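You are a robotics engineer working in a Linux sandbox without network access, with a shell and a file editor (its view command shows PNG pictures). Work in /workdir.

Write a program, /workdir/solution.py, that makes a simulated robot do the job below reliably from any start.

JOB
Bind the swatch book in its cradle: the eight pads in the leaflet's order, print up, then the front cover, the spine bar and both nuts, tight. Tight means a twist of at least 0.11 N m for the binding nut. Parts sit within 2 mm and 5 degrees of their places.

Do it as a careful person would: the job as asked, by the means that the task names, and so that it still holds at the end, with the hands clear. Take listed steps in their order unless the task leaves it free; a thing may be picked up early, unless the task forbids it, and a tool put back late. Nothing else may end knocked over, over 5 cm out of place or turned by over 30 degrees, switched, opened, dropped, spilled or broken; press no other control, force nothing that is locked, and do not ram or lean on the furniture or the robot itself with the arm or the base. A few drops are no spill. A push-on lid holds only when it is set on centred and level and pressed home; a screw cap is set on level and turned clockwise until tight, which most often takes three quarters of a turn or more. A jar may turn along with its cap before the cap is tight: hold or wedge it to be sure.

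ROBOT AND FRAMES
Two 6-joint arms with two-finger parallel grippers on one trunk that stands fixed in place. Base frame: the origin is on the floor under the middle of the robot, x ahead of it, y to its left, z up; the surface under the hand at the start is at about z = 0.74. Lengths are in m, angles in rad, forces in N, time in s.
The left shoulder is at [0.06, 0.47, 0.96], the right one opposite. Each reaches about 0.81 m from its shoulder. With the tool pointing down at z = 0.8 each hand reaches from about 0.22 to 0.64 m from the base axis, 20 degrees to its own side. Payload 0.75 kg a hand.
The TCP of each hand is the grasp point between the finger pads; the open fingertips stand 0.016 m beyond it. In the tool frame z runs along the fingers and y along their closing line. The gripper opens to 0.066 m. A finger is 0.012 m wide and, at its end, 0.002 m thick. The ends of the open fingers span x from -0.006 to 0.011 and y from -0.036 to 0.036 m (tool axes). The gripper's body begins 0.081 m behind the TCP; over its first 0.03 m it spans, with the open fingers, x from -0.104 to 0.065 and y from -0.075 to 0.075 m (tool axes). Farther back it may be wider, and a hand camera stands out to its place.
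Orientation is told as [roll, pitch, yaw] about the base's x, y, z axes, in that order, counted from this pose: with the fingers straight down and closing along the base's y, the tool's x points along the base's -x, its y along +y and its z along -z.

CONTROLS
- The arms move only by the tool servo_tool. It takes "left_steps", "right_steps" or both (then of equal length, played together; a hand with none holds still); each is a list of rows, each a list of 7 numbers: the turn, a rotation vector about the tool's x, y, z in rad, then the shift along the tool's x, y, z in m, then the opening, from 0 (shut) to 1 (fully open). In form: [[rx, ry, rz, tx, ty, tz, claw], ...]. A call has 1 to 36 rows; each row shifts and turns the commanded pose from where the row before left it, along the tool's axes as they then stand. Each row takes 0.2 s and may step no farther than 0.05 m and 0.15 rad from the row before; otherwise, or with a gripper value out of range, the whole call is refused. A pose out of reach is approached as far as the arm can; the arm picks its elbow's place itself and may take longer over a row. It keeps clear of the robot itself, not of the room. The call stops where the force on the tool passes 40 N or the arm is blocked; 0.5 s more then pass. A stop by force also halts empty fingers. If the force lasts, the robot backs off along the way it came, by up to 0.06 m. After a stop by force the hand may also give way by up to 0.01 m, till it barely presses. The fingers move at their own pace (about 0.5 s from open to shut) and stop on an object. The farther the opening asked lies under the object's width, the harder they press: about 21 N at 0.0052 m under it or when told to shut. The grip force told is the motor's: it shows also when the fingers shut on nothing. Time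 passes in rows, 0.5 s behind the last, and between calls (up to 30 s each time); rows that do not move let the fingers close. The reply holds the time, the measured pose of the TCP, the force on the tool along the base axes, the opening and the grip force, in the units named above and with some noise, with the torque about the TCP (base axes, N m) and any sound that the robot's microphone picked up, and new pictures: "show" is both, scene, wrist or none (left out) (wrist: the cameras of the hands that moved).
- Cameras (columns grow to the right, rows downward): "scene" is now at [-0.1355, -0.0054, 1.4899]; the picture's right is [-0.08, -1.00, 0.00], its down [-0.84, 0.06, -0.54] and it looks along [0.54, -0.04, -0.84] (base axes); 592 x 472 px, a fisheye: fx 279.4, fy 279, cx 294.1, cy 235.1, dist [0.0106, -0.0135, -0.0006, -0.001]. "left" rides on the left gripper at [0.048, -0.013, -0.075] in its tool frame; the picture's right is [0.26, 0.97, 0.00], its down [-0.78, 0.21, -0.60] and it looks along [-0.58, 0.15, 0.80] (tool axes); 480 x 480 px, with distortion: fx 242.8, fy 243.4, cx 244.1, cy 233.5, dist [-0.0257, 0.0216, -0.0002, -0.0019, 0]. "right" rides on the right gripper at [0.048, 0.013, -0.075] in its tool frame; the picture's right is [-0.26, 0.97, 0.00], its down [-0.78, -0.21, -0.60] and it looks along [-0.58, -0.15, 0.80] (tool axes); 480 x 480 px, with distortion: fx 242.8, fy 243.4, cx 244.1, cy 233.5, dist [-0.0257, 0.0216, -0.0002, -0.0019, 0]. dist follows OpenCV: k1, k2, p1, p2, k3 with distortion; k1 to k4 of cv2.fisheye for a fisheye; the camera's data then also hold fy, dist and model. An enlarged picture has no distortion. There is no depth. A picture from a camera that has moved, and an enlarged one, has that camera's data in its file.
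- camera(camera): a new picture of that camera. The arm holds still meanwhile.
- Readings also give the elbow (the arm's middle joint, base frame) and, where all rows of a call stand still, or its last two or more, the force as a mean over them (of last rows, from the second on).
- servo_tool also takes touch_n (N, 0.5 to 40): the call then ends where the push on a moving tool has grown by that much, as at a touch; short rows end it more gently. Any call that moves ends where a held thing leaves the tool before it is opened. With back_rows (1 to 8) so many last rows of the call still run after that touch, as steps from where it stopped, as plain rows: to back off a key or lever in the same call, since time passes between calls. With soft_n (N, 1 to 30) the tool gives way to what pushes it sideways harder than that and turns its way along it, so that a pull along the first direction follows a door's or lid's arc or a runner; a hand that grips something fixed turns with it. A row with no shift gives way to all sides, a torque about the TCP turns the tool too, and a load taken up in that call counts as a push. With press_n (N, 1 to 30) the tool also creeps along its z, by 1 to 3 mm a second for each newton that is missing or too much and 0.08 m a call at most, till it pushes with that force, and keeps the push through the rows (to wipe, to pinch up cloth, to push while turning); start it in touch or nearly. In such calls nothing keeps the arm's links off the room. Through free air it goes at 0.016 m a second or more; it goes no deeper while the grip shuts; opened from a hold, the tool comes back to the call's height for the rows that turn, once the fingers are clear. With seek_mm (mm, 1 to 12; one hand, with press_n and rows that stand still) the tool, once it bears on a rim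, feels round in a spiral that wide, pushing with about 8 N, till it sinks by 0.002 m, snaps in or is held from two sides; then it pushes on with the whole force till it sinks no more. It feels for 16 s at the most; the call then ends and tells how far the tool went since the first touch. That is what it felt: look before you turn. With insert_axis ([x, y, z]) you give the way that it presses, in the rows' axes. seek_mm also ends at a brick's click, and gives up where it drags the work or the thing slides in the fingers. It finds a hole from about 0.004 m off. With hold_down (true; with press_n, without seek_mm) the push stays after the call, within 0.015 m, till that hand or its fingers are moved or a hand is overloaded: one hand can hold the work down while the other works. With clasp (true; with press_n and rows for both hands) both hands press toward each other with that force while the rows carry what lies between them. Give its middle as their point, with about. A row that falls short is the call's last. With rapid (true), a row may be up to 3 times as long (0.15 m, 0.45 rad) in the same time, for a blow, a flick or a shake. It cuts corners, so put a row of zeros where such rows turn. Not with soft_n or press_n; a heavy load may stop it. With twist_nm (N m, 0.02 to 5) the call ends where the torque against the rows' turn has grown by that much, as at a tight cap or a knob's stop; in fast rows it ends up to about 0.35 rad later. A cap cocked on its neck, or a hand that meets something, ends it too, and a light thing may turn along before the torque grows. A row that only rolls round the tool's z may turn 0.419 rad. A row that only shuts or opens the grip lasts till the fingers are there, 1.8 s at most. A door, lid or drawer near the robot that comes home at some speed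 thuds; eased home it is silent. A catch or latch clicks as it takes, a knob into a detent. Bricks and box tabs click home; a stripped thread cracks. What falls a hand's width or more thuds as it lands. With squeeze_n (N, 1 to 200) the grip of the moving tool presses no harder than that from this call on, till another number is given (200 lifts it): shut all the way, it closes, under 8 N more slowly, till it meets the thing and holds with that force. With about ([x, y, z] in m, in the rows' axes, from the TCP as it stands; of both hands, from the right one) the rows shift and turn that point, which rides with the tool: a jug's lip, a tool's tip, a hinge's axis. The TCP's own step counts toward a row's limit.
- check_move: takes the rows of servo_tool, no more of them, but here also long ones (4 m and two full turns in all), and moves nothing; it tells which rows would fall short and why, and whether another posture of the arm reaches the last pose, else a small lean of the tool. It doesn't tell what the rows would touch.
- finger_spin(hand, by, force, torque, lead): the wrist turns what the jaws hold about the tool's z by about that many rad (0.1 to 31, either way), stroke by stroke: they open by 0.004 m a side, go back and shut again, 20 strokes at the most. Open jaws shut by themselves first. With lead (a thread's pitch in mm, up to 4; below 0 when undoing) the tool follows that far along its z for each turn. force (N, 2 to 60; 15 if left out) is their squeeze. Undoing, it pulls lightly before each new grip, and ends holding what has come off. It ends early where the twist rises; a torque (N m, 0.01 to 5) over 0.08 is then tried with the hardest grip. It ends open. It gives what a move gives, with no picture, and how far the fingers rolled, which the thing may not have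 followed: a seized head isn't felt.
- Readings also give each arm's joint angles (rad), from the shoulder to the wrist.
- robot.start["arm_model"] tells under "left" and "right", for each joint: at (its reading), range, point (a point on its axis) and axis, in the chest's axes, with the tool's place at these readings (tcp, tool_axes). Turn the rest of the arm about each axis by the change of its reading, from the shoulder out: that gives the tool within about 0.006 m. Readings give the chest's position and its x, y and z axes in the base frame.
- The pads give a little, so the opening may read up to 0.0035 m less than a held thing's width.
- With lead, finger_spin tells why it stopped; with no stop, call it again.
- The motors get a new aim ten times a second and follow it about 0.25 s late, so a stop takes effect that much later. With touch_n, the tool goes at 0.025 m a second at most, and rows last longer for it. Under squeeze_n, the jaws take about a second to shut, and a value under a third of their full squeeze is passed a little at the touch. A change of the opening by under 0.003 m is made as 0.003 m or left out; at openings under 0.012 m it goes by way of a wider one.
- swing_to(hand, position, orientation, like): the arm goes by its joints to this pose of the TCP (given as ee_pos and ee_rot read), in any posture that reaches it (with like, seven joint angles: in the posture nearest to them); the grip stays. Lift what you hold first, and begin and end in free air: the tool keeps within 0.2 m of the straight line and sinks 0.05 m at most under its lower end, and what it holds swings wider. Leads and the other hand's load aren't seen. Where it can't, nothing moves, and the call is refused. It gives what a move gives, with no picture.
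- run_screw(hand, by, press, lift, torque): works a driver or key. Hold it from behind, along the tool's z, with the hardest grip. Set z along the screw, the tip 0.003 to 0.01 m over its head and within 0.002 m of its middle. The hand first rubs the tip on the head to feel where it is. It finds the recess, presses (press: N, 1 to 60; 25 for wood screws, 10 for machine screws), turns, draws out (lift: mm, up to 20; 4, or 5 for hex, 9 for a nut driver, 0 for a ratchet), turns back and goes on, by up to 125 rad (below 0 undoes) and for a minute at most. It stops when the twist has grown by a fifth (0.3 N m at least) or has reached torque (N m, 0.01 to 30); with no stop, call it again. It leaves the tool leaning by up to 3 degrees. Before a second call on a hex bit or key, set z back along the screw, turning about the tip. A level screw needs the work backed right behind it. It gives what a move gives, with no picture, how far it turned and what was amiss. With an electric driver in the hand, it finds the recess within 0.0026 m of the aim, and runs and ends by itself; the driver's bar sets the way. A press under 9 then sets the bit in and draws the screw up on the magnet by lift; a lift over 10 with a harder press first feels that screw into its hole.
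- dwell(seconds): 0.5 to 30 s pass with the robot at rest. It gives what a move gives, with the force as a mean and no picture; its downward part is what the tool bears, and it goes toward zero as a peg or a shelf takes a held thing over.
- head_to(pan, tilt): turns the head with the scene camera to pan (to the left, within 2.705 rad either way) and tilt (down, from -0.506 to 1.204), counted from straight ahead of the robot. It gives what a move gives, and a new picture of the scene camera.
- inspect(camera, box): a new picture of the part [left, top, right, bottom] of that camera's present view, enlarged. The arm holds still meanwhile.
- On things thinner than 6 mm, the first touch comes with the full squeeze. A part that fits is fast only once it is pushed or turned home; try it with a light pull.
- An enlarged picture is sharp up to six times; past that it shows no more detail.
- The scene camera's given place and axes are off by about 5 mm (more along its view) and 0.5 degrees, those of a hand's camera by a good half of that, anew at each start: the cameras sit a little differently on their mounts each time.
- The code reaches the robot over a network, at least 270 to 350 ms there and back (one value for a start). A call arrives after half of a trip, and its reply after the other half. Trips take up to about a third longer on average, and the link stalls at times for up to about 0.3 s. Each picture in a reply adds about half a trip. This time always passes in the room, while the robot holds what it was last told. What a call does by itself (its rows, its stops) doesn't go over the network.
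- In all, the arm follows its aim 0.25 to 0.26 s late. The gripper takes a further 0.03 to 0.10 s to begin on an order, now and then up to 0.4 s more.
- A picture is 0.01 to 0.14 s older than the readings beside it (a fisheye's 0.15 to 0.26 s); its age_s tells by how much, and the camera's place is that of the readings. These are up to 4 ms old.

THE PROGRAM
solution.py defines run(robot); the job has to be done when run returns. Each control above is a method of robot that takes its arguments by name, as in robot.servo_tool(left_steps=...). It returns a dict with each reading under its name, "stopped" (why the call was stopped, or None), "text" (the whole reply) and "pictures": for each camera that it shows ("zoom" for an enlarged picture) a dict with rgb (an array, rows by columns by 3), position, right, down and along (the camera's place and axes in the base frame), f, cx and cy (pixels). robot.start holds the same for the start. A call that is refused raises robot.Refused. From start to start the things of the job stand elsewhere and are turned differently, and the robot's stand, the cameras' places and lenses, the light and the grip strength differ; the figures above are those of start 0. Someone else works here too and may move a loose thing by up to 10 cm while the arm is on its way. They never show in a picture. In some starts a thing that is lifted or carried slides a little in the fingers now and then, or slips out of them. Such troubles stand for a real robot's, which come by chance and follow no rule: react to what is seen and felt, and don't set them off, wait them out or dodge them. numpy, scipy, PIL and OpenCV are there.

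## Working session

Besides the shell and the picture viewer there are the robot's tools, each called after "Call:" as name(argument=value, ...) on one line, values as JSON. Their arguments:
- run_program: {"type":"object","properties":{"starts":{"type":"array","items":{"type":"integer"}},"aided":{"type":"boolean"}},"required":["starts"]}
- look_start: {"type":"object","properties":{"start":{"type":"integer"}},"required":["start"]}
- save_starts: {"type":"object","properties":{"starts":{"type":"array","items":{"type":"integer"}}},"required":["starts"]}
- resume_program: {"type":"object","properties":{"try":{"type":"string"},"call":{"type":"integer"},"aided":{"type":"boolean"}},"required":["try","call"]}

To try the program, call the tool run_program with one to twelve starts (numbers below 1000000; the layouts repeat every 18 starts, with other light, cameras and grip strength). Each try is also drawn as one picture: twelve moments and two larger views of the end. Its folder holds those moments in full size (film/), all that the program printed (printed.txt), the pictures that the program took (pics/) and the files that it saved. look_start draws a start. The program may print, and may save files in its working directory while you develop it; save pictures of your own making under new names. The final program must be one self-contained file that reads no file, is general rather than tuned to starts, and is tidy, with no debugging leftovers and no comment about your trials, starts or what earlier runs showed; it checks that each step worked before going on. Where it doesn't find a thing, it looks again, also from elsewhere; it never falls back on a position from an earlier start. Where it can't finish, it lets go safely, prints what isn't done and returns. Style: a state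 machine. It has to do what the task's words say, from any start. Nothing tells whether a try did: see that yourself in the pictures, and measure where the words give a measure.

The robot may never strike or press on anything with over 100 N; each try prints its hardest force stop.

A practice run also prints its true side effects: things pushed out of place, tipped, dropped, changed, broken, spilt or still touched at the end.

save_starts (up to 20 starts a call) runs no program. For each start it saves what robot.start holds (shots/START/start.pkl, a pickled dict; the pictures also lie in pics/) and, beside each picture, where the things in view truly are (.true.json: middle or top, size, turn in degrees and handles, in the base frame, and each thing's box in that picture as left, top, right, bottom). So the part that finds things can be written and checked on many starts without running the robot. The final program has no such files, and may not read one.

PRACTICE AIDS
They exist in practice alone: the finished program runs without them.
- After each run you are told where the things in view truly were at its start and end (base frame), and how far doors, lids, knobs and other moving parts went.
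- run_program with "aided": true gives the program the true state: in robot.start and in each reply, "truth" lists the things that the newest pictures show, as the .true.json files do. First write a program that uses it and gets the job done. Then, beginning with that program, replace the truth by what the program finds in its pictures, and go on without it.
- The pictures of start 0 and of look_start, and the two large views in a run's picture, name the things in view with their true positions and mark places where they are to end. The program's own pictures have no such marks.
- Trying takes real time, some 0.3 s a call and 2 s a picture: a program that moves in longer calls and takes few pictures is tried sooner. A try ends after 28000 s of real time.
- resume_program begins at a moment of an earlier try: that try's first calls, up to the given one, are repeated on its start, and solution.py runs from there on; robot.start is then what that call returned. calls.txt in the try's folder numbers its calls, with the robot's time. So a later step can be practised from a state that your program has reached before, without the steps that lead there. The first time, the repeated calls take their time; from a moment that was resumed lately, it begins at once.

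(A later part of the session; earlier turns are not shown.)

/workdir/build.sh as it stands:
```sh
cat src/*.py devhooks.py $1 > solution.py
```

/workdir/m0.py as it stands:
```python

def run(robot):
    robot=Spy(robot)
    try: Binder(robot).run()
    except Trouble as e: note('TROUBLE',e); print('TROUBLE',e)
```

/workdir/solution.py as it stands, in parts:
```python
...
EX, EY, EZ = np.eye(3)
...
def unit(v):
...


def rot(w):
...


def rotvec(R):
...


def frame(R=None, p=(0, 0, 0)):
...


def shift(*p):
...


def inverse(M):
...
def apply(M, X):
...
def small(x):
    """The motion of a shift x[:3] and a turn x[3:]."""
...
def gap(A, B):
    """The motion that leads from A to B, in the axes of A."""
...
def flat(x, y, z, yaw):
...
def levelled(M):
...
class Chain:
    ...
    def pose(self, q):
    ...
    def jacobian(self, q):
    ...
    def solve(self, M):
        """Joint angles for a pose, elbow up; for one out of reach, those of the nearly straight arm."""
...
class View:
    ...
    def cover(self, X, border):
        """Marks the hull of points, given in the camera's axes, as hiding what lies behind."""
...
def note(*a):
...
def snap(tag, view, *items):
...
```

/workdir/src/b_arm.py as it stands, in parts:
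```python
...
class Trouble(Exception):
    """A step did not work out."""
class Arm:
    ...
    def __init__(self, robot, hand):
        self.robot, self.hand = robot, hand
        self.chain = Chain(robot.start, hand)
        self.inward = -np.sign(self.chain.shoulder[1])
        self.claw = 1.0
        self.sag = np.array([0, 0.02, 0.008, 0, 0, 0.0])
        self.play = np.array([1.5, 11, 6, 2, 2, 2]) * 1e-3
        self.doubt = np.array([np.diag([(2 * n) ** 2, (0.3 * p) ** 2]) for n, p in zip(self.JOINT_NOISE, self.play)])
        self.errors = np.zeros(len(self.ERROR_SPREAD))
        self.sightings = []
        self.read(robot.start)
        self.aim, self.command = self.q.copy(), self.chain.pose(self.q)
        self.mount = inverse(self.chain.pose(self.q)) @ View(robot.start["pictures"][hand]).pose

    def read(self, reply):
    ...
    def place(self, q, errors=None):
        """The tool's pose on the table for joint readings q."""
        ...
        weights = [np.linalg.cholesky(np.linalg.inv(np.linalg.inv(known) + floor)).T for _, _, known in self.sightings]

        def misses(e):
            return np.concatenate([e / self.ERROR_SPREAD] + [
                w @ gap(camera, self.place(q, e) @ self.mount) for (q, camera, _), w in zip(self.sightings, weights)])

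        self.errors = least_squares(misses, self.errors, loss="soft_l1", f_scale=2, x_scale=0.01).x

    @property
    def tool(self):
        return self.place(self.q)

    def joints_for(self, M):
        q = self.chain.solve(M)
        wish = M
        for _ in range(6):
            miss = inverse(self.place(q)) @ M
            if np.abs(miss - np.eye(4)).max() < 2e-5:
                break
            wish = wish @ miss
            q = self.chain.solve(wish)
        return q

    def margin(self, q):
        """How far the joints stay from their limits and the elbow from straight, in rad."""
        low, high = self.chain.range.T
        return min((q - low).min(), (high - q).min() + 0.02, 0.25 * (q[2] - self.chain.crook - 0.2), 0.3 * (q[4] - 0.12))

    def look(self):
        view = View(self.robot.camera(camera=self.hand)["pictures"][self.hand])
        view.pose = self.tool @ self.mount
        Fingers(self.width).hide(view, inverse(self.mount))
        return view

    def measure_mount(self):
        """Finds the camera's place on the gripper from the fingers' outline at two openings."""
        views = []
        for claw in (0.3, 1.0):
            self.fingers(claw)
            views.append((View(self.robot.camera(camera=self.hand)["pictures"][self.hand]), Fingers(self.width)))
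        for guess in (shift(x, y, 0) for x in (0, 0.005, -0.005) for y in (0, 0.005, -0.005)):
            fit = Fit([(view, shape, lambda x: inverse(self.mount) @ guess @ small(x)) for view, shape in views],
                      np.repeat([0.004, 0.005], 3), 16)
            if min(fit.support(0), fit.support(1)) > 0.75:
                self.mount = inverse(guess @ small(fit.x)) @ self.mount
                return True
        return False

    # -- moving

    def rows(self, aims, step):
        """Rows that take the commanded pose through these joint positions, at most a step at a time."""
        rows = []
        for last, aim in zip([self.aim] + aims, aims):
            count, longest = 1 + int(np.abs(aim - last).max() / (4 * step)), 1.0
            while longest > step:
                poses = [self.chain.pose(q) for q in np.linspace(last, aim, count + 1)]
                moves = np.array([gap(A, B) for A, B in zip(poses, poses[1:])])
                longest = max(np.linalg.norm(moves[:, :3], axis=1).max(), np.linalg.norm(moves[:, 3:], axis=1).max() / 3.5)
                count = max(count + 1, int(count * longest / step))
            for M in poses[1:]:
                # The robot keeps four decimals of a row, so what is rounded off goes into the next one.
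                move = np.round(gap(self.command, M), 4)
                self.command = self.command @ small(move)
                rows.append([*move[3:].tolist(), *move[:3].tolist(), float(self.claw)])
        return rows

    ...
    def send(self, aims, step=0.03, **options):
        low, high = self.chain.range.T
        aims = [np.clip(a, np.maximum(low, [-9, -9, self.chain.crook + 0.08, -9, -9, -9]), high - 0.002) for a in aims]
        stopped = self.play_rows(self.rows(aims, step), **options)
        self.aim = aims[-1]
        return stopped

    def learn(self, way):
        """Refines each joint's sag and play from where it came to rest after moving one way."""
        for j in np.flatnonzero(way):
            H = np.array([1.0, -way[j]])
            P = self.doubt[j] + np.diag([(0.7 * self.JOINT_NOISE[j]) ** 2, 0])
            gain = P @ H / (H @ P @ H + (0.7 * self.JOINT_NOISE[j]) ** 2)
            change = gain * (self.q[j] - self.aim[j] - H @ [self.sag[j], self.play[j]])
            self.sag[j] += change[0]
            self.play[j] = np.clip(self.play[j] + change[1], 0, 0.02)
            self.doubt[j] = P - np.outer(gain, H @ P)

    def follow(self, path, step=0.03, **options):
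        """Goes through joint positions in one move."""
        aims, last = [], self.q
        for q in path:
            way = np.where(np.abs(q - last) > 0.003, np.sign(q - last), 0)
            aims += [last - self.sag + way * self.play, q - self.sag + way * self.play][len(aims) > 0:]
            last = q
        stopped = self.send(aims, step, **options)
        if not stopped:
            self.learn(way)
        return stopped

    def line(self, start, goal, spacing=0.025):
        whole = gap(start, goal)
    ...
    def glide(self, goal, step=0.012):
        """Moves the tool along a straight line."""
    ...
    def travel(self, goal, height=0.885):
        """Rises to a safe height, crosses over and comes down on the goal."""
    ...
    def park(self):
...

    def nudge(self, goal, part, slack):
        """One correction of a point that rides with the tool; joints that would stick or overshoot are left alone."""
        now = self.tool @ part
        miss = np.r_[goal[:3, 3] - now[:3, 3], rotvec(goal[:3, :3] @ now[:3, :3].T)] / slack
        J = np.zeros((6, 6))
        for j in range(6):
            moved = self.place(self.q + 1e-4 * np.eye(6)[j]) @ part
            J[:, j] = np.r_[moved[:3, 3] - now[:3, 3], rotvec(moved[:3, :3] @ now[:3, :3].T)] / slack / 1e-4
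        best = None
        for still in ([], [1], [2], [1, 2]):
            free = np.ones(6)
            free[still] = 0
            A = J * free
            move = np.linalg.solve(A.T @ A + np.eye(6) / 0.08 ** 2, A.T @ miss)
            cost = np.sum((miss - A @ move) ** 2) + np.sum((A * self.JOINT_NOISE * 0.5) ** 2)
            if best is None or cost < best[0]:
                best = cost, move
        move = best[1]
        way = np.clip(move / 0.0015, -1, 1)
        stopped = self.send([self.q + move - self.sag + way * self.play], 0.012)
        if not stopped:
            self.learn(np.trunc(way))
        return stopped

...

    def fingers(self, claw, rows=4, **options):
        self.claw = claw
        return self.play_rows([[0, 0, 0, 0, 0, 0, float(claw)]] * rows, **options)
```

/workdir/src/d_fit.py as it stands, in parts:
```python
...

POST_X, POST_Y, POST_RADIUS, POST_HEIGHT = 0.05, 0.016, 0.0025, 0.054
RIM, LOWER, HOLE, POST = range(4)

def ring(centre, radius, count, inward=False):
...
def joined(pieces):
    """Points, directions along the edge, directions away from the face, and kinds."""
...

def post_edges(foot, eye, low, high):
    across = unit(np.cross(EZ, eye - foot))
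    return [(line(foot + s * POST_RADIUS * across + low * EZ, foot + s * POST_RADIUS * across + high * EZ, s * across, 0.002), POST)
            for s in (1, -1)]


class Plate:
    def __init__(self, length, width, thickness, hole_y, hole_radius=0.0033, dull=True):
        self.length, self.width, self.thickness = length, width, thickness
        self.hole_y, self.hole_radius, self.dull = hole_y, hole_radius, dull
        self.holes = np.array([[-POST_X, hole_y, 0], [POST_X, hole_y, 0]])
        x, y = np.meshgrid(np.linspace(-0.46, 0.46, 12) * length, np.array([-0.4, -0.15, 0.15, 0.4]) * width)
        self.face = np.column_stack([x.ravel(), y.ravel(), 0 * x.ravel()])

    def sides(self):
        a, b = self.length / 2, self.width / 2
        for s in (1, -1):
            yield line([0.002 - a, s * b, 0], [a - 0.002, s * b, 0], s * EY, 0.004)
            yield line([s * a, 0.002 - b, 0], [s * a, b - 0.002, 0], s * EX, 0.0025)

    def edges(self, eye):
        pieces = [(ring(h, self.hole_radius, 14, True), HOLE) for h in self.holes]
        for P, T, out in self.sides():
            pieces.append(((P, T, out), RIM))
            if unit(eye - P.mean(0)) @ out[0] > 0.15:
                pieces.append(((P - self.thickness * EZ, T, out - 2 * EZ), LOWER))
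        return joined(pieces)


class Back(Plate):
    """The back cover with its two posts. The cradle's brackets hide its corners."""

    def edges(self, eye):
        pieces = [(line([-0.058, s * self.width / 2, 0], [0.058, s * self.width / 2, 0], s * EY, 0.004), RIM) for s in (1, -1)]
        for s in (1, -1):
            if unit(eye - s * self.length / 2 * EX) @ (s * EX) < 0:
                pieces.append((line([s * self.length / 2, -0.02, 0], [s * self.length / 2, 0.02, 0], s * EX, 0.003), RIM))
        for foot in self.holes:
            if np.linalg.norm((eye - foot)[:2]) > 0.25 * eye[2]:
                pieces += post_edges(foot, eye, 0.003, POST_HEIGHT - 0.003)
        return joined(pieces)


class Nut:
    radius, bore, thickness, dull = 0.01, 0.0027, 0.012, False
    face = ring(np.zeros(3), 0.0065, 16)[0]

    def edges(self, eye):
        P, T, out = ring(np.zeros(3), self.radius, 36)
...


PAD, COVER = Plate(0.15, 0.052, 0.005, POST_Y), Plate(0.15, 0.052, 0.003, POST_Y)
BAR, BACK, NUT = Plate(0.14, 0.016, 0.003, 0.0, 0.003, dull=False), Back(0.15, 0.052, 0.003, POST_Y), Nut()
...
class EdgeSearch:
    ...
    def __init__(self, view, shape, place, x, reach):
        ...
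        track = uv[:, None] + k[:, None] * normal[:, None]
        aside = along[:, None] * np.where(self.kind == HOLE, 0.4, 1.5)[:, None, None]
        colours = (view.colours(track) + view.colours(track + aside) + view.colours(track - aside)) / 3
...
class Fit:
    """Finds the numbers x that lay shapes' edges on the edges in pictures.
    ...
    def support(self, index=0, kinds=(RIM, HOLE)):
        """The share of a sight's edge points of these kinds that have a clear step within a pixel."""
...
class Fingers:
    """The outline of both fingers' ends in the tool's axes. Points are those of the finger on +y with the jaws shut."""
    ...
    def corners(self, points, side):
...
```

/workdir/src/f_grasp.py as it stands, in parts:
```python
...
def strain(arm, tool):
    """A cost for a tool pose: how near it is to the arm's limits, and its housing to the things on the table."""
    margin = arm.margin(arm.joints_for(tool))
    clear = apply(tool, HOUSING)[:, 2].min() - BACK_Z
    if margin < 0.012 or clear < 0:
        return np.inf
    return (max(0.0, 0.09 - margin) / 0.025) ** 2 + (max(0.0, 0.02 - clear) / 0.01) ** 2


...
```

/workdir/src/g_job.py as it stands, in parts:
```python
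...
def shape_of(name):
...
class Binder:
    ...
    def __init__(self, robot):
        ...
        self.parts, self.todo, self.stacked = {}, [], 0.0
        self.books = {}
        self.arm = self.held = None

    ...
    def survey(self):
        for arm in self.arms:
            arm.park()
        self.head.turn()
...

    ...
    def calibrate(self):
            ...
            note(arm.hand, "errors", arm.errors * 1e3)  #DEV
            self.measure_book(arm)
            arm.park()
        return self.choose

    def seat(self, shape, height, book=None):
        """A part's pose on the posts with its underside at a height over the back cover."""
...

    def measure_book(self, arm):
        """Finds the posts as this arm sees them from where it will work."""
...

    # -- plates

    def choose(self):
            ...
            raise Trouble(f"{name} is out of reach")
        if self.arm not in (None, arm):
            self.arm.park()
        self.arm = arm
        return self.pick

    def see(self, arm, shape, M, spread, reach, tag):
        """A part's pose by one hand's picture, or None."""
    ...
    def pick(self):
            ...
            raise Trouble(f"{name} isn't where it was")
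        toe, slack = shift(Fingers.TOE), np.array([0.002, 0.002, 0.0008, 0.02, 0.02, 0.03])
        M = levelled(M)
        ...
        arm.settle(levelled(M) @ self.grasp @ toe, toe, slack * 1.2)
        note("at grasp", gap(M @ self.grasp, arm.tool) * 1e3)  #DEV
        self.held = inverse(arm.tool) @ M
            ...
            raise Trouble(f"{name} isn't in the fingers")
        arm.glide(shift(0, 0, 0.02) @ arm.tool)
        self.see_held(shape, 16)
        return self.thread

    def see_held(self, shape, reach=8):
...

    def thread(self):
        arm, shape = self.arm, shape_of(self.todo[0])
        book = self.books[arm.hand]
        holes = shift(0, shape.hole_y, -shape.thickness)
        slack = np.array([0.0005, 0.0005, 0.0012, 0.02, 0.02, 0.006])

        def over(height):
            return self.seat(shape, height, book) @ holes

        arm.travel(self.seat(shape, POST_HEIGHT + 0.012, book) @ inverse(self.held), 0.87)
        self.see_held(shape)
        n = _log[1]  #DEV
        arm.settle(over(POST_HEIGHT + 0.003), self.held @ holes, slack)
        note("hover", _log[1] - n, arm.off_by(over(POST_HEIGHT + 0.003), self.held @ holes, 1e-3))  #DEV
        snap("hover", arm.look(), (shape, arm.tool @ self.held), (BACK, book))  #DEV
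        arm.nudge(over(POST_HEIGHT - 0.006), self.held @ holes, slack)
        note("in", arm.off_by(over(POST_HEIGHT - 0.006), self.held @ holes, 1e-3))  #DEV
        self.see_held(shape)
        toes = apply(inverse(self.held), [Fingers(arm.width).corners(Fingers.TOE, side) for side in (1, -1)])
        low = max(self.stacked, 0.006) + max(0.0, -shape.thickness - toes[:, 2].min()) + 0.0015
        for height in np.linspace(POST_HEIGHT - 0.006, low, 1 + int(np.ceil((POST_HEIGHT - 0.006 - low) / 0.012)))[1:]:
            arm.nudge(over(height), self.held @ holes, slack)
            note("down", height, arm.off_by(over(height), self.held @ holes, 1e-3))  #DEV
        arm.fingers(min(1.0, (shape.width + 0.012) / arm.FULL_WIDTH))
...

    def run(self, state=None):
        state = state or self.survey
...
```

```bash
cd /workdir; python3 - <<'E'
s=open('src/b_arm.py').read()
s=s.replace('''        self.aim, self.command = self.q.copy(), self.chain.pose(self.q)
''','''        self.command = self.chain.pose(self.q)
''')
a=s.index('    def rows(self, aims, step):'); b=s.index('    def learn(self, way):')
s=s[:a]+'''    @property
    def aim(self):
        return self.chain.solve(self.command)

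    def row(self, M):
        """The row that takes the command to a pose. The robot keeps four decimals; the rest goes into the next row."""
        move = np.round(gap(self.command, M), 4)
        self.command = self.command @ small(move)
        return [*move[3:].tolist(), *move[:3].tolist(), float(self.claw)]

    def play_rows(self, rows, **options):
        for k in range(0, len(rows), 36):
            reply = self.robot.servo_tool(**{self.hand + "_steps": rows[k:k + 36]}, **options)
            self.read(reply)
            if reply["stopped"]:
                self.command = self.chain.pose(self.q)
                return reply["stopped"]
        return None

    def rows(self, aims, step):
        """Rows that take the command through these joint positions, at most a step at a time."""
        low, high = self.chain.range.T
        aims = [np.clip(a, np.maximum(low, [-9, -9, self.chain.crook + 0.08, -9, -9, -9]), high - 0.002) for a in aims]
        rows = []
        for last, aim in zip([self.aim] + aims, aims):
            count, longest = 1 + int(np.abs(aim - last).max() / (4 * step)), 1.0
            while longest > step:
                poses = [self.chain.pose(q) for q in np.linspace(last, aim, count + 1)]
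                moves = np.array([gap(A, B) for A, B in zip(poses, poses[1:])])
                longest = max(np.linalg.norm(moves[:, :3], axis=1).max(), np.linalg.norm(moves[:, 3:], axis=1).max() / 3.5)
                count = max(count + 1, int(count * longest / step))
            rows += [self.row(M) for M in poses[1:]]
        return rows

'''+s[b:]
s=s.replace("stopped = self.send(aims, step, **options)\n        if not stopped:\n            self.learn(way)\n        return stopped\n\n    def line","stopped = self.play_rows(self.rows(aims, step), **options)\n        if not stopped:\n            self.learn(way)\n        return stopped\n\n    def line")
a=s.index('    def nudge(self, goal, part, slack):'); b=s.index('    def fingers(self')
s=s[:a]+'''    def shifts(self, steps, turn=np.zeros(3)):
        """Rows that shift the tool by these steps along the table's axes, and turn it in the first of them."""
        inverse_jacobian = np.linalg.inv(self.chain.jacobian(self.q))
        here = self.tool[:3, 3]
        gain = np.column_stack([self.place(self.q + 1e-5 * dq)[:3, 3] - here for dq in inverse_jacobian.T[:3]]) / 1e-5
        M = frame(rot(turn) @ self.command[:3, :3], self.command[:3, 3])
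        return [self.row(shift(np.linalg.solve(gain, way)) @ M) for way in np.cumsum(steps, axis=0)]

    def miss(self, goal, point):
        """The shift and the turn by which a frame that rides with the tool falls short of a goal."""
        now = self.tool @ point
        return np.r_[goal[:3, 3] - now[:3, 3], rotvec(goal[:3, :3] @ now[:3, :3].T)]

    def come_again(self, miss, point, slack):
        """Rises and comes down by the same way each time, so that friction acts alike, with a miss made up for."""
        turn = np.clip(miss[3:], -0.08, 0.08) * (np.abs(miss[3:]) > 0.6 * slack[3:]).any()
        change = miss[:3] - np.cross(turn, (self.tool @ point - self.tool)[:3, 3])
        aside = 0.001 * unit(np.cross(EZ, self.tool[:3, 3] - self.chain.shoulder))
        steps = [0.01 * EZ] * 2 + [0.004 * EZ + 2 * aside + change / 2] * 2 + [-2.5 * aside] * 2 + [0 * EZ, aside] + [-0.004 * EZ] * 7
        if self.play_rows(self.shifts(steps[:2]) + self.shifts(steps[2:], turn)):
            raise Trouble(f"the {self.hand} arm met something")

    def hover(self, goal, point, slack, tries=8):
        """Brings a frame that rides with the tool down on a goal, within a slack along and about the table's axes."""
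        for _ in range(tries):
            self.come_again(self.miss(goal, point), point, slack)
            note("  hover", self.miss(goal, point) * 1e3)  #DEV
            if (np.abs(self.miss(goal, point)) <= slack).all():
                return True
        return False

    def sink(self, point, height, step=0.008):
        """Lowers a frame that rides with the tool to a height; False if something holds it up."""
        lead, now = 0.0, (self.tool @ point)[2, 3]
        while now > height + 0.0007:
            down = np.clip(0.6 * (now - height), 0.0012, step)
            count = int(np.ceil(down / 0.004))
            stopped = self.play_rows(self.shifts([-down / count * EZ] * count))
            before, now = now, (self.tool @ point)[2, 3]
            lead = max(0.0, lead + down - (before - now))
            note("  sink", (self.tool @ point)[:3, 3] * 1e3, lead * 1e3)  #DEV
            if stopped or lead > 0.005:
                return False
        return True

    def rise(self, height):
        count = int(np.ceil(height / 0.006))
        if self.play_rows(self.shifts([height / count * EZ] * count)):
            raise Trouble(f"the {self.hand} arm met something")

'''+s[b:]
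open('src/b_arm.py','w').write(s)

s=open('src/d_fit.py').read()
a=s.index('def post_edges'); b=s.index('class Plate:')
s=s[:a]+s[b:]
a=s.index('class Back(Plate):'); b=s.index('class Nut:')
s=s[:a]+'''class Posts:
    """The two posts in the back cover's axes, from a height up."""

    dull, face = False, np.zeros((1, 3))

    def __init__(self, low):
        self.low = low

    def pieces(self, eye):
        for foot in PAD.holes:
            yield ring(foot + POST_HEIGHT * EZ, TIP_RADIUS, 10), TIP
            if np.linalg.norm((eye - foot)[:2]) > 0.25 * eye[2]:
                for out in np.outer((1, -1), unit(np.cross(EZ, eye - foot))):
                    side = foot + POST_RADIUS * out
                    yield line(side + (self.low + 0.003) * EZ, side + (POST_HEIGHT - 0.002) * EZ, out, 0.002), POST

    def edges(self, eye):
        return joined(list(self.pieces(eye)))


class Back(Plate):
    """The back cover with its two posts. The cradle's brackets hide its corners."""

    def edges(self, eye):
        pieces = [(line([-0.058, s * self.width / 2, 0], [0.058, s * self.width / 2, 0], s * EY, 0.004), RIM) for s in (1, -1)]
        for s in (1, -1):
            if unit(eye - s * self.length / 2 * EX) @ (s * EX) < 0:
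                pieces.append((line([s * self.length / 2, -0.02, 0], [s * self.length / 2, 0.02, 0], s * EX, 0.003), RIM))
        return joined(pieces + [piece for piece in Posts(0.0).pieces(eye) if piece[1] == POST])


'''+s[b:]
s=s.replace('''POST_X, POST_Y, POST_RADIUS, POST_HEIGHT = 0.05, 0.016, 0.0025, 0.054
RIM, LOWER, HOLE, POST = range(4)''','''POST_X, POST_Y, POST_RADIUS, TIP_RADIUS, POST_HEIGHT = 0.05, 0.016, 0.0025, 0.0015, 0.054
RIM, LOWER, HOLE, POST, TIP = range(5)''')
s=s.replace("np.where(self.kind == HOLE, 0.4, 1.5)","np.where(np.isin(self.kind, (HOLE, TIP)), 0.4, 1.5)")
open('src/d_fit.py','w').write(s)

s=open('src/f_grasp.py').read()
s=s.replace('''    margin = arm.margin(arm.joints_for(tool))
''','''    q = arm.joints_for(tool)
    margin = arm.margin(q)
''').replace("    return (max(0.0, 0.09 - margin) / 0.025) ** 2 +","    straight = max(0.0, 0.9 - q[2] + arm.chain.crook) / 0.15\n    return (max(0.0, 0.09 - margin) / 0.025) ** 2 + straight ** 2 +")
open('src/f_grasp.py','w').write(s)

s=open('src/g_job.py').read()
s=s.replace("        self.books = {}\n","        self.top = BACK\n")
s=s.replace("            self.measure_book(arm)\n            arm.park()","            arm.park()")
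a=s.index('    def seat(self'); b=s.index('    # -- plates')
s=s[:a]+'''    def seat(self, shape, height):
        """A part's pose on the posts with its underside at a height over the back cover."""
        return self.parts["back"] @ shift(0, POST_Y - shape.hole_y, height + shape.thickness)

    def see_book(self, arm):
        """Finds the posts and the topmost part as this arm sees them; True if both are there."""
        view, book = arm.look(), self.parts["back"]
        eye, lying = inverse(view.pose), inverse(book) @ self.seat(self.top, self.stacked - self.top.thickness)
        loose = 1e-5 if self.top is BACK else 0.0006
        fit = Fit([(view, self.top, lambda x: eye @ book @ small(x[:6]) @ lying @ flat(x[6], x[7], 0, x[8])),
                   (view, Posts(self.stacked), lambda x: eye @ book @ small(x[:6]))],
                  np.array([0.003, 0.003, 0.002, 0.005, 0.005, 0.015, loose, loose, 15 * loose]), 12)
        M = book @ small(fit.x[:6])
        note("book", arm.hand, fit.x * 1e3, fit.support(0, (RIM,)), fit.support(1, (POST,)), fit.support(1, (TIP,)))  #DEV
        snap("book", view, (self.top, M @ lying @ flat(*fit.x[6:8], 0, fit.x[8])), (Posts(self.stacked), M))  #DEV
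        if fit.support(0, (RIM,)) < 0.65 or fit.support(1, (POST, TIP)) < 0.4:
            return False
        tips = shift(0, POST_Y, POST_HEIGHT)
        self.parts["back"] = levelled(M @ tips) @ inverse(tips)
        return True

'''+s[b:]
s=s.replace('''        if self.arm not in (None, arm):
            self.arm.park()
        self.arm = arm
''','''        if arm is not self.arm:
            if self.arm:
                self.arm.park()
            self.arm, arm.claw = arm, 1.0
            arm.travel(shift(0, -0.015 * arm.inward, 0) @ self.seat(shape, POST_HEIGHT + 0.025) @ self.grasp, 0.86)
            if not self.see_book(arm):
                raise Trouble("the book isn't where it was")
''')
a=s.index('        toe, slack = shift(Fingers.TOE)'); b=s.index('        note("at grasp"')
s=s[:a]+'''        toe, goal = shift(Fingers.TOE), levelled(M) @ self.grasp @ shift(Fingers.TOE)
        arm.hover(shift(0, 0, 0.009) @ goal, toe, np.array([0.0015, 0.0015, 0.004, 0.025, 0.025, 0.02]))
        M = self.see(arm, shape, levelled(M), [0.003, 0.003, 0.002, 0.015, 0.015, 0.02], 8, "down")
        if M is None:
            raise Trouble(f"{name} isn't where it was")
        arm.sink(toe, (levelled(M) @ self.grasp @ toe)[2, 3])
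'''+s[b:]
s=s.replace("        arm.glide(shift(0, 0, 0.02) @ arm.tool)\n        self.see_held(shape, 16)","        arm.rise(0.035)\n        self.see_held(shape, 16)")
a=s.index('    def thread(self):'); b=s.index('    def run(self')
s=s[:a]+'''    def thread(self):
        arm, shape = self.arm, shape_of(self.todo[0])
        holes, floor = shift(0, shape.hole_y, -shape.thickness), self.parts["back"][2, 3]
        arm.travel(self.seat(shape, POST_HEIGHT + 0.014) @ inverse(self.held), 0.87)
        self.see_held(shape)
        note("goal", (self.seat(shape, POST_HEIGHT + 0.003) @ holes)[:3, 3] * 1e3)  #DEV
        arm.hover(self.seat(shape, POST_HEIGHT + 0.003) @ holes, self.held @ holes, np.array([0.0005, 0.0005, 0.002, 0.025, 0.025, 0.007]))
        snap("hover", arm.look(), (shape, arm.tool @ self.held), (Posts(0.05), self.parts["back"]))  #DEV
        if not arm.sink(self.held @ holes, floor + POST_HEIGHT - 0.006, 0.004):
            raise Trouble("the part doesn't go on the posts")
        self.see_held(shape)
        toes = apply(inverse(self.held), [Fingers(arm.width).corners(Fingers.TOE, side) for side in (1, -1)])
        low = max(self.stacked, 0.004) + max(0.0, -shape.thickness - toes[:, 2].min()) + 0.001
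        arm.sink(self.held @ holes, floor + low)
        arm.fingers(min(1.0, (shape.width + 0.012) / arm.FULL_WIDTH))
        arm.rise(floor + POST_HEIGHT + 0.035 - arm.tool[2, 3])
        self.stacked, self.top = self.stacked + shape.thickness, shape
        if not self.see_book(arm):
            raise Trouble("the part doesn't lie on the book")
        del self.parts[self.todo.pop(0)]
        return self.choose

'''+s[b:]
open('src/g_job.py','w').write(s)
E
sh build.sh m0.py; python3 -c "import ast;ast.parse(open('solution.py').read())"; grep -n "send(\|nudge\|settle" solution.py
```

```text
(no output)
```

Call:
run_program(starts=[9])

```text
start 9: the program ran to its end; ended at 237 s after 76 calls; force stops 0; side effects: swatch purple is still touched; picture: runs/022_start9/film.png
truly, at the start (base frame, m): purple swatch pad middle [0.49, -0.215, 0.76], turned -98.0 degrees; blue swatch pad middle [0.416, 0.187, 0.76], turned -89.0 degrees; green swatch pad middle [0.584, 0.191, 0.76], turned -89.0 degrees; yellow swatch pad middle [0.324, -0.19, 0.76], turned -98.0 degrees; orange swatch pad middle [0.332, 0.185, 0.76], turned -89.0 degrees; red swatch pad middle [0.573, -0.227, 0.76], turned -98.0 degrees; pink swatch pad middle [0.5, 0.189, 0.76], turned -89.0 degrees; white swatch pad middle [0.407, -0.203, 0.76], turned -98.0 degrees; front cover middle [0.314, 0.007, 0.759], turned -105.0 degrees; spine bar middle [0.397, -0.015, 0.759], turned -105.0 degrees; binding nut middle [0.387, -0.334, 0.746], turned 117.0 degrees; binding nut middle [0.503, -0.373, 0.746], turned 95.0 degrees; cover rest middle [0.353, -0.003, 0.749], turned -105.0 degrees; pad rest middle [0.458, 0.188, 0.749], turned -89.0 degrees; back cover middle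 [0.518, -0.01, 0.791], turned -90.0 degrees; pad rest middle [0.449, -0.209, 0.749], turned -98.0 degrees
truly, at the end (base frame, m): purple swatch pad middle [0.521, -0.008, 0.822], turned -90.0 degrees; blue swatch pad middle [0.416, 0.187, 0.76], turned -89.0 degrees; green swatch pad middle [0.584, 0.191, 0.76], turned -89.0 degrees; yellow swatch pad middle [0.324, -0.19, 0.76], turned -98.0 degrees; orange swatch pad middle [0.332, 0.185, 0.76], turned -89.0 degrees; red swatch pad middle [0.573, -0.227, 0.76], turned -98.0 degrees; pink swatch pad middle [0.5, 0.189, 0.76], turned -89.0 degrees; white swatch pad middle [0.407, -0.202, 0.76], turned -98.0 degrees; front cover middle [0.314, 0.007, 0.759], turned -105.0 degrees; spine bar middle [0.397, -0.015, 0.759], turned -105.0 degrees; binding nut middle [0.387, -0.334, 0.746], turned 117.0 degrees; binding nut middle [0.503, -0.373, 0.746], turned 95.0 degrees; back cover middle [0.519, -0.011, 0.791], turned -90.0 degrees; pad rest middle [0.449, -0.208, 0.749], turned -98.0 degrees; cover rest middle [0.353, -0.003, 0.749], turned -105.0 degrees; leaflet middle [0.747, 0.016, 0.873], turned -90.0 degrees
TROUBLE the part doesn't go on the posts
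```

```bash
cd /workdir; tail -n +18 runs/022_start9/log.txt | head -120
```

```text
  48 grasp left inf None
  48 grasp right 0.3282 (0.03, 35, 0)
  50 book right [-0.23 -0.63  0.01 -1.31 -5.11 -4.75  0.   -0.    0.  ] 0.9659 0.9 1
  50 == pick ['purple'] t=0
  52 above [ 0.16 -0.32  0.11  2.48 -3.66 -1.13] 1 1
  53   hover [ 0.31 -2.77 -0.5  -7.31  8.25 -7.89]
  54   hover [-1.28  1.83  0.65 -6.93  9.19 -2.66]
  55   hover [ 0.66 -0.13  0.34 -6.75  7.28 -2.51]
  56 down [ 0.05  0.46 -0.01  0.87 -4.24 -0.39] 1 1
  57   sink [ 478.45 -246.63  758.63] 0
  58   sink [ 479.06 -246.51  758.13] 0.6967
  59   sink [ 478.76 -246.4   756.79] 0.5605
  59 at grasp [-0.48 -2.07  0.14 -1.08  9.38 -5.96]
  60 width 0.0512 12.3
  62 held [ -0.16  -1.54   1.32  -4.72   1.54 -18.33] 1 1
  62 == thread ['purple'] t=0
  64 held [ 0.06 -0.    0.03  2.62  1.03  0.07] 0.9861 0.8889
  64 goal [529.76 -11.66 822.15]
  65   hover [-0.91  0.02  1.39  0.55 -0.13  3.5 ]
  66   hover [ 1.22  0.21  2.59  5.44 -9.25  2.31]
  67   hover [ 0.37 -1.29 -1.47  1.9  -2.68 -0.45]
  68   hover [-1.52  1.26 -1.6   1.35 -1.63  2.54]
  69   hover [-0.12 -1.66  0.58  1.12 -0.92  1.67]
  70   hover [ 0.28  1.43 -0.27  1.6   0.    3.49]
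  71   hover [ 0.21  0.64  0.24  1.36 -0.64  3.64]
  72   hover [-0.12 -1.11 -0.62  1.   -0.84  1.75]
  74   sink [530.33 -10.17 819.42] 0.6563
  75   sink [531.67 -10.   819.46] 4.462
  76   sink [532.81 -10.05 819.56] 8.355
  76 TROUBLE the part doesn't go on the posts
```

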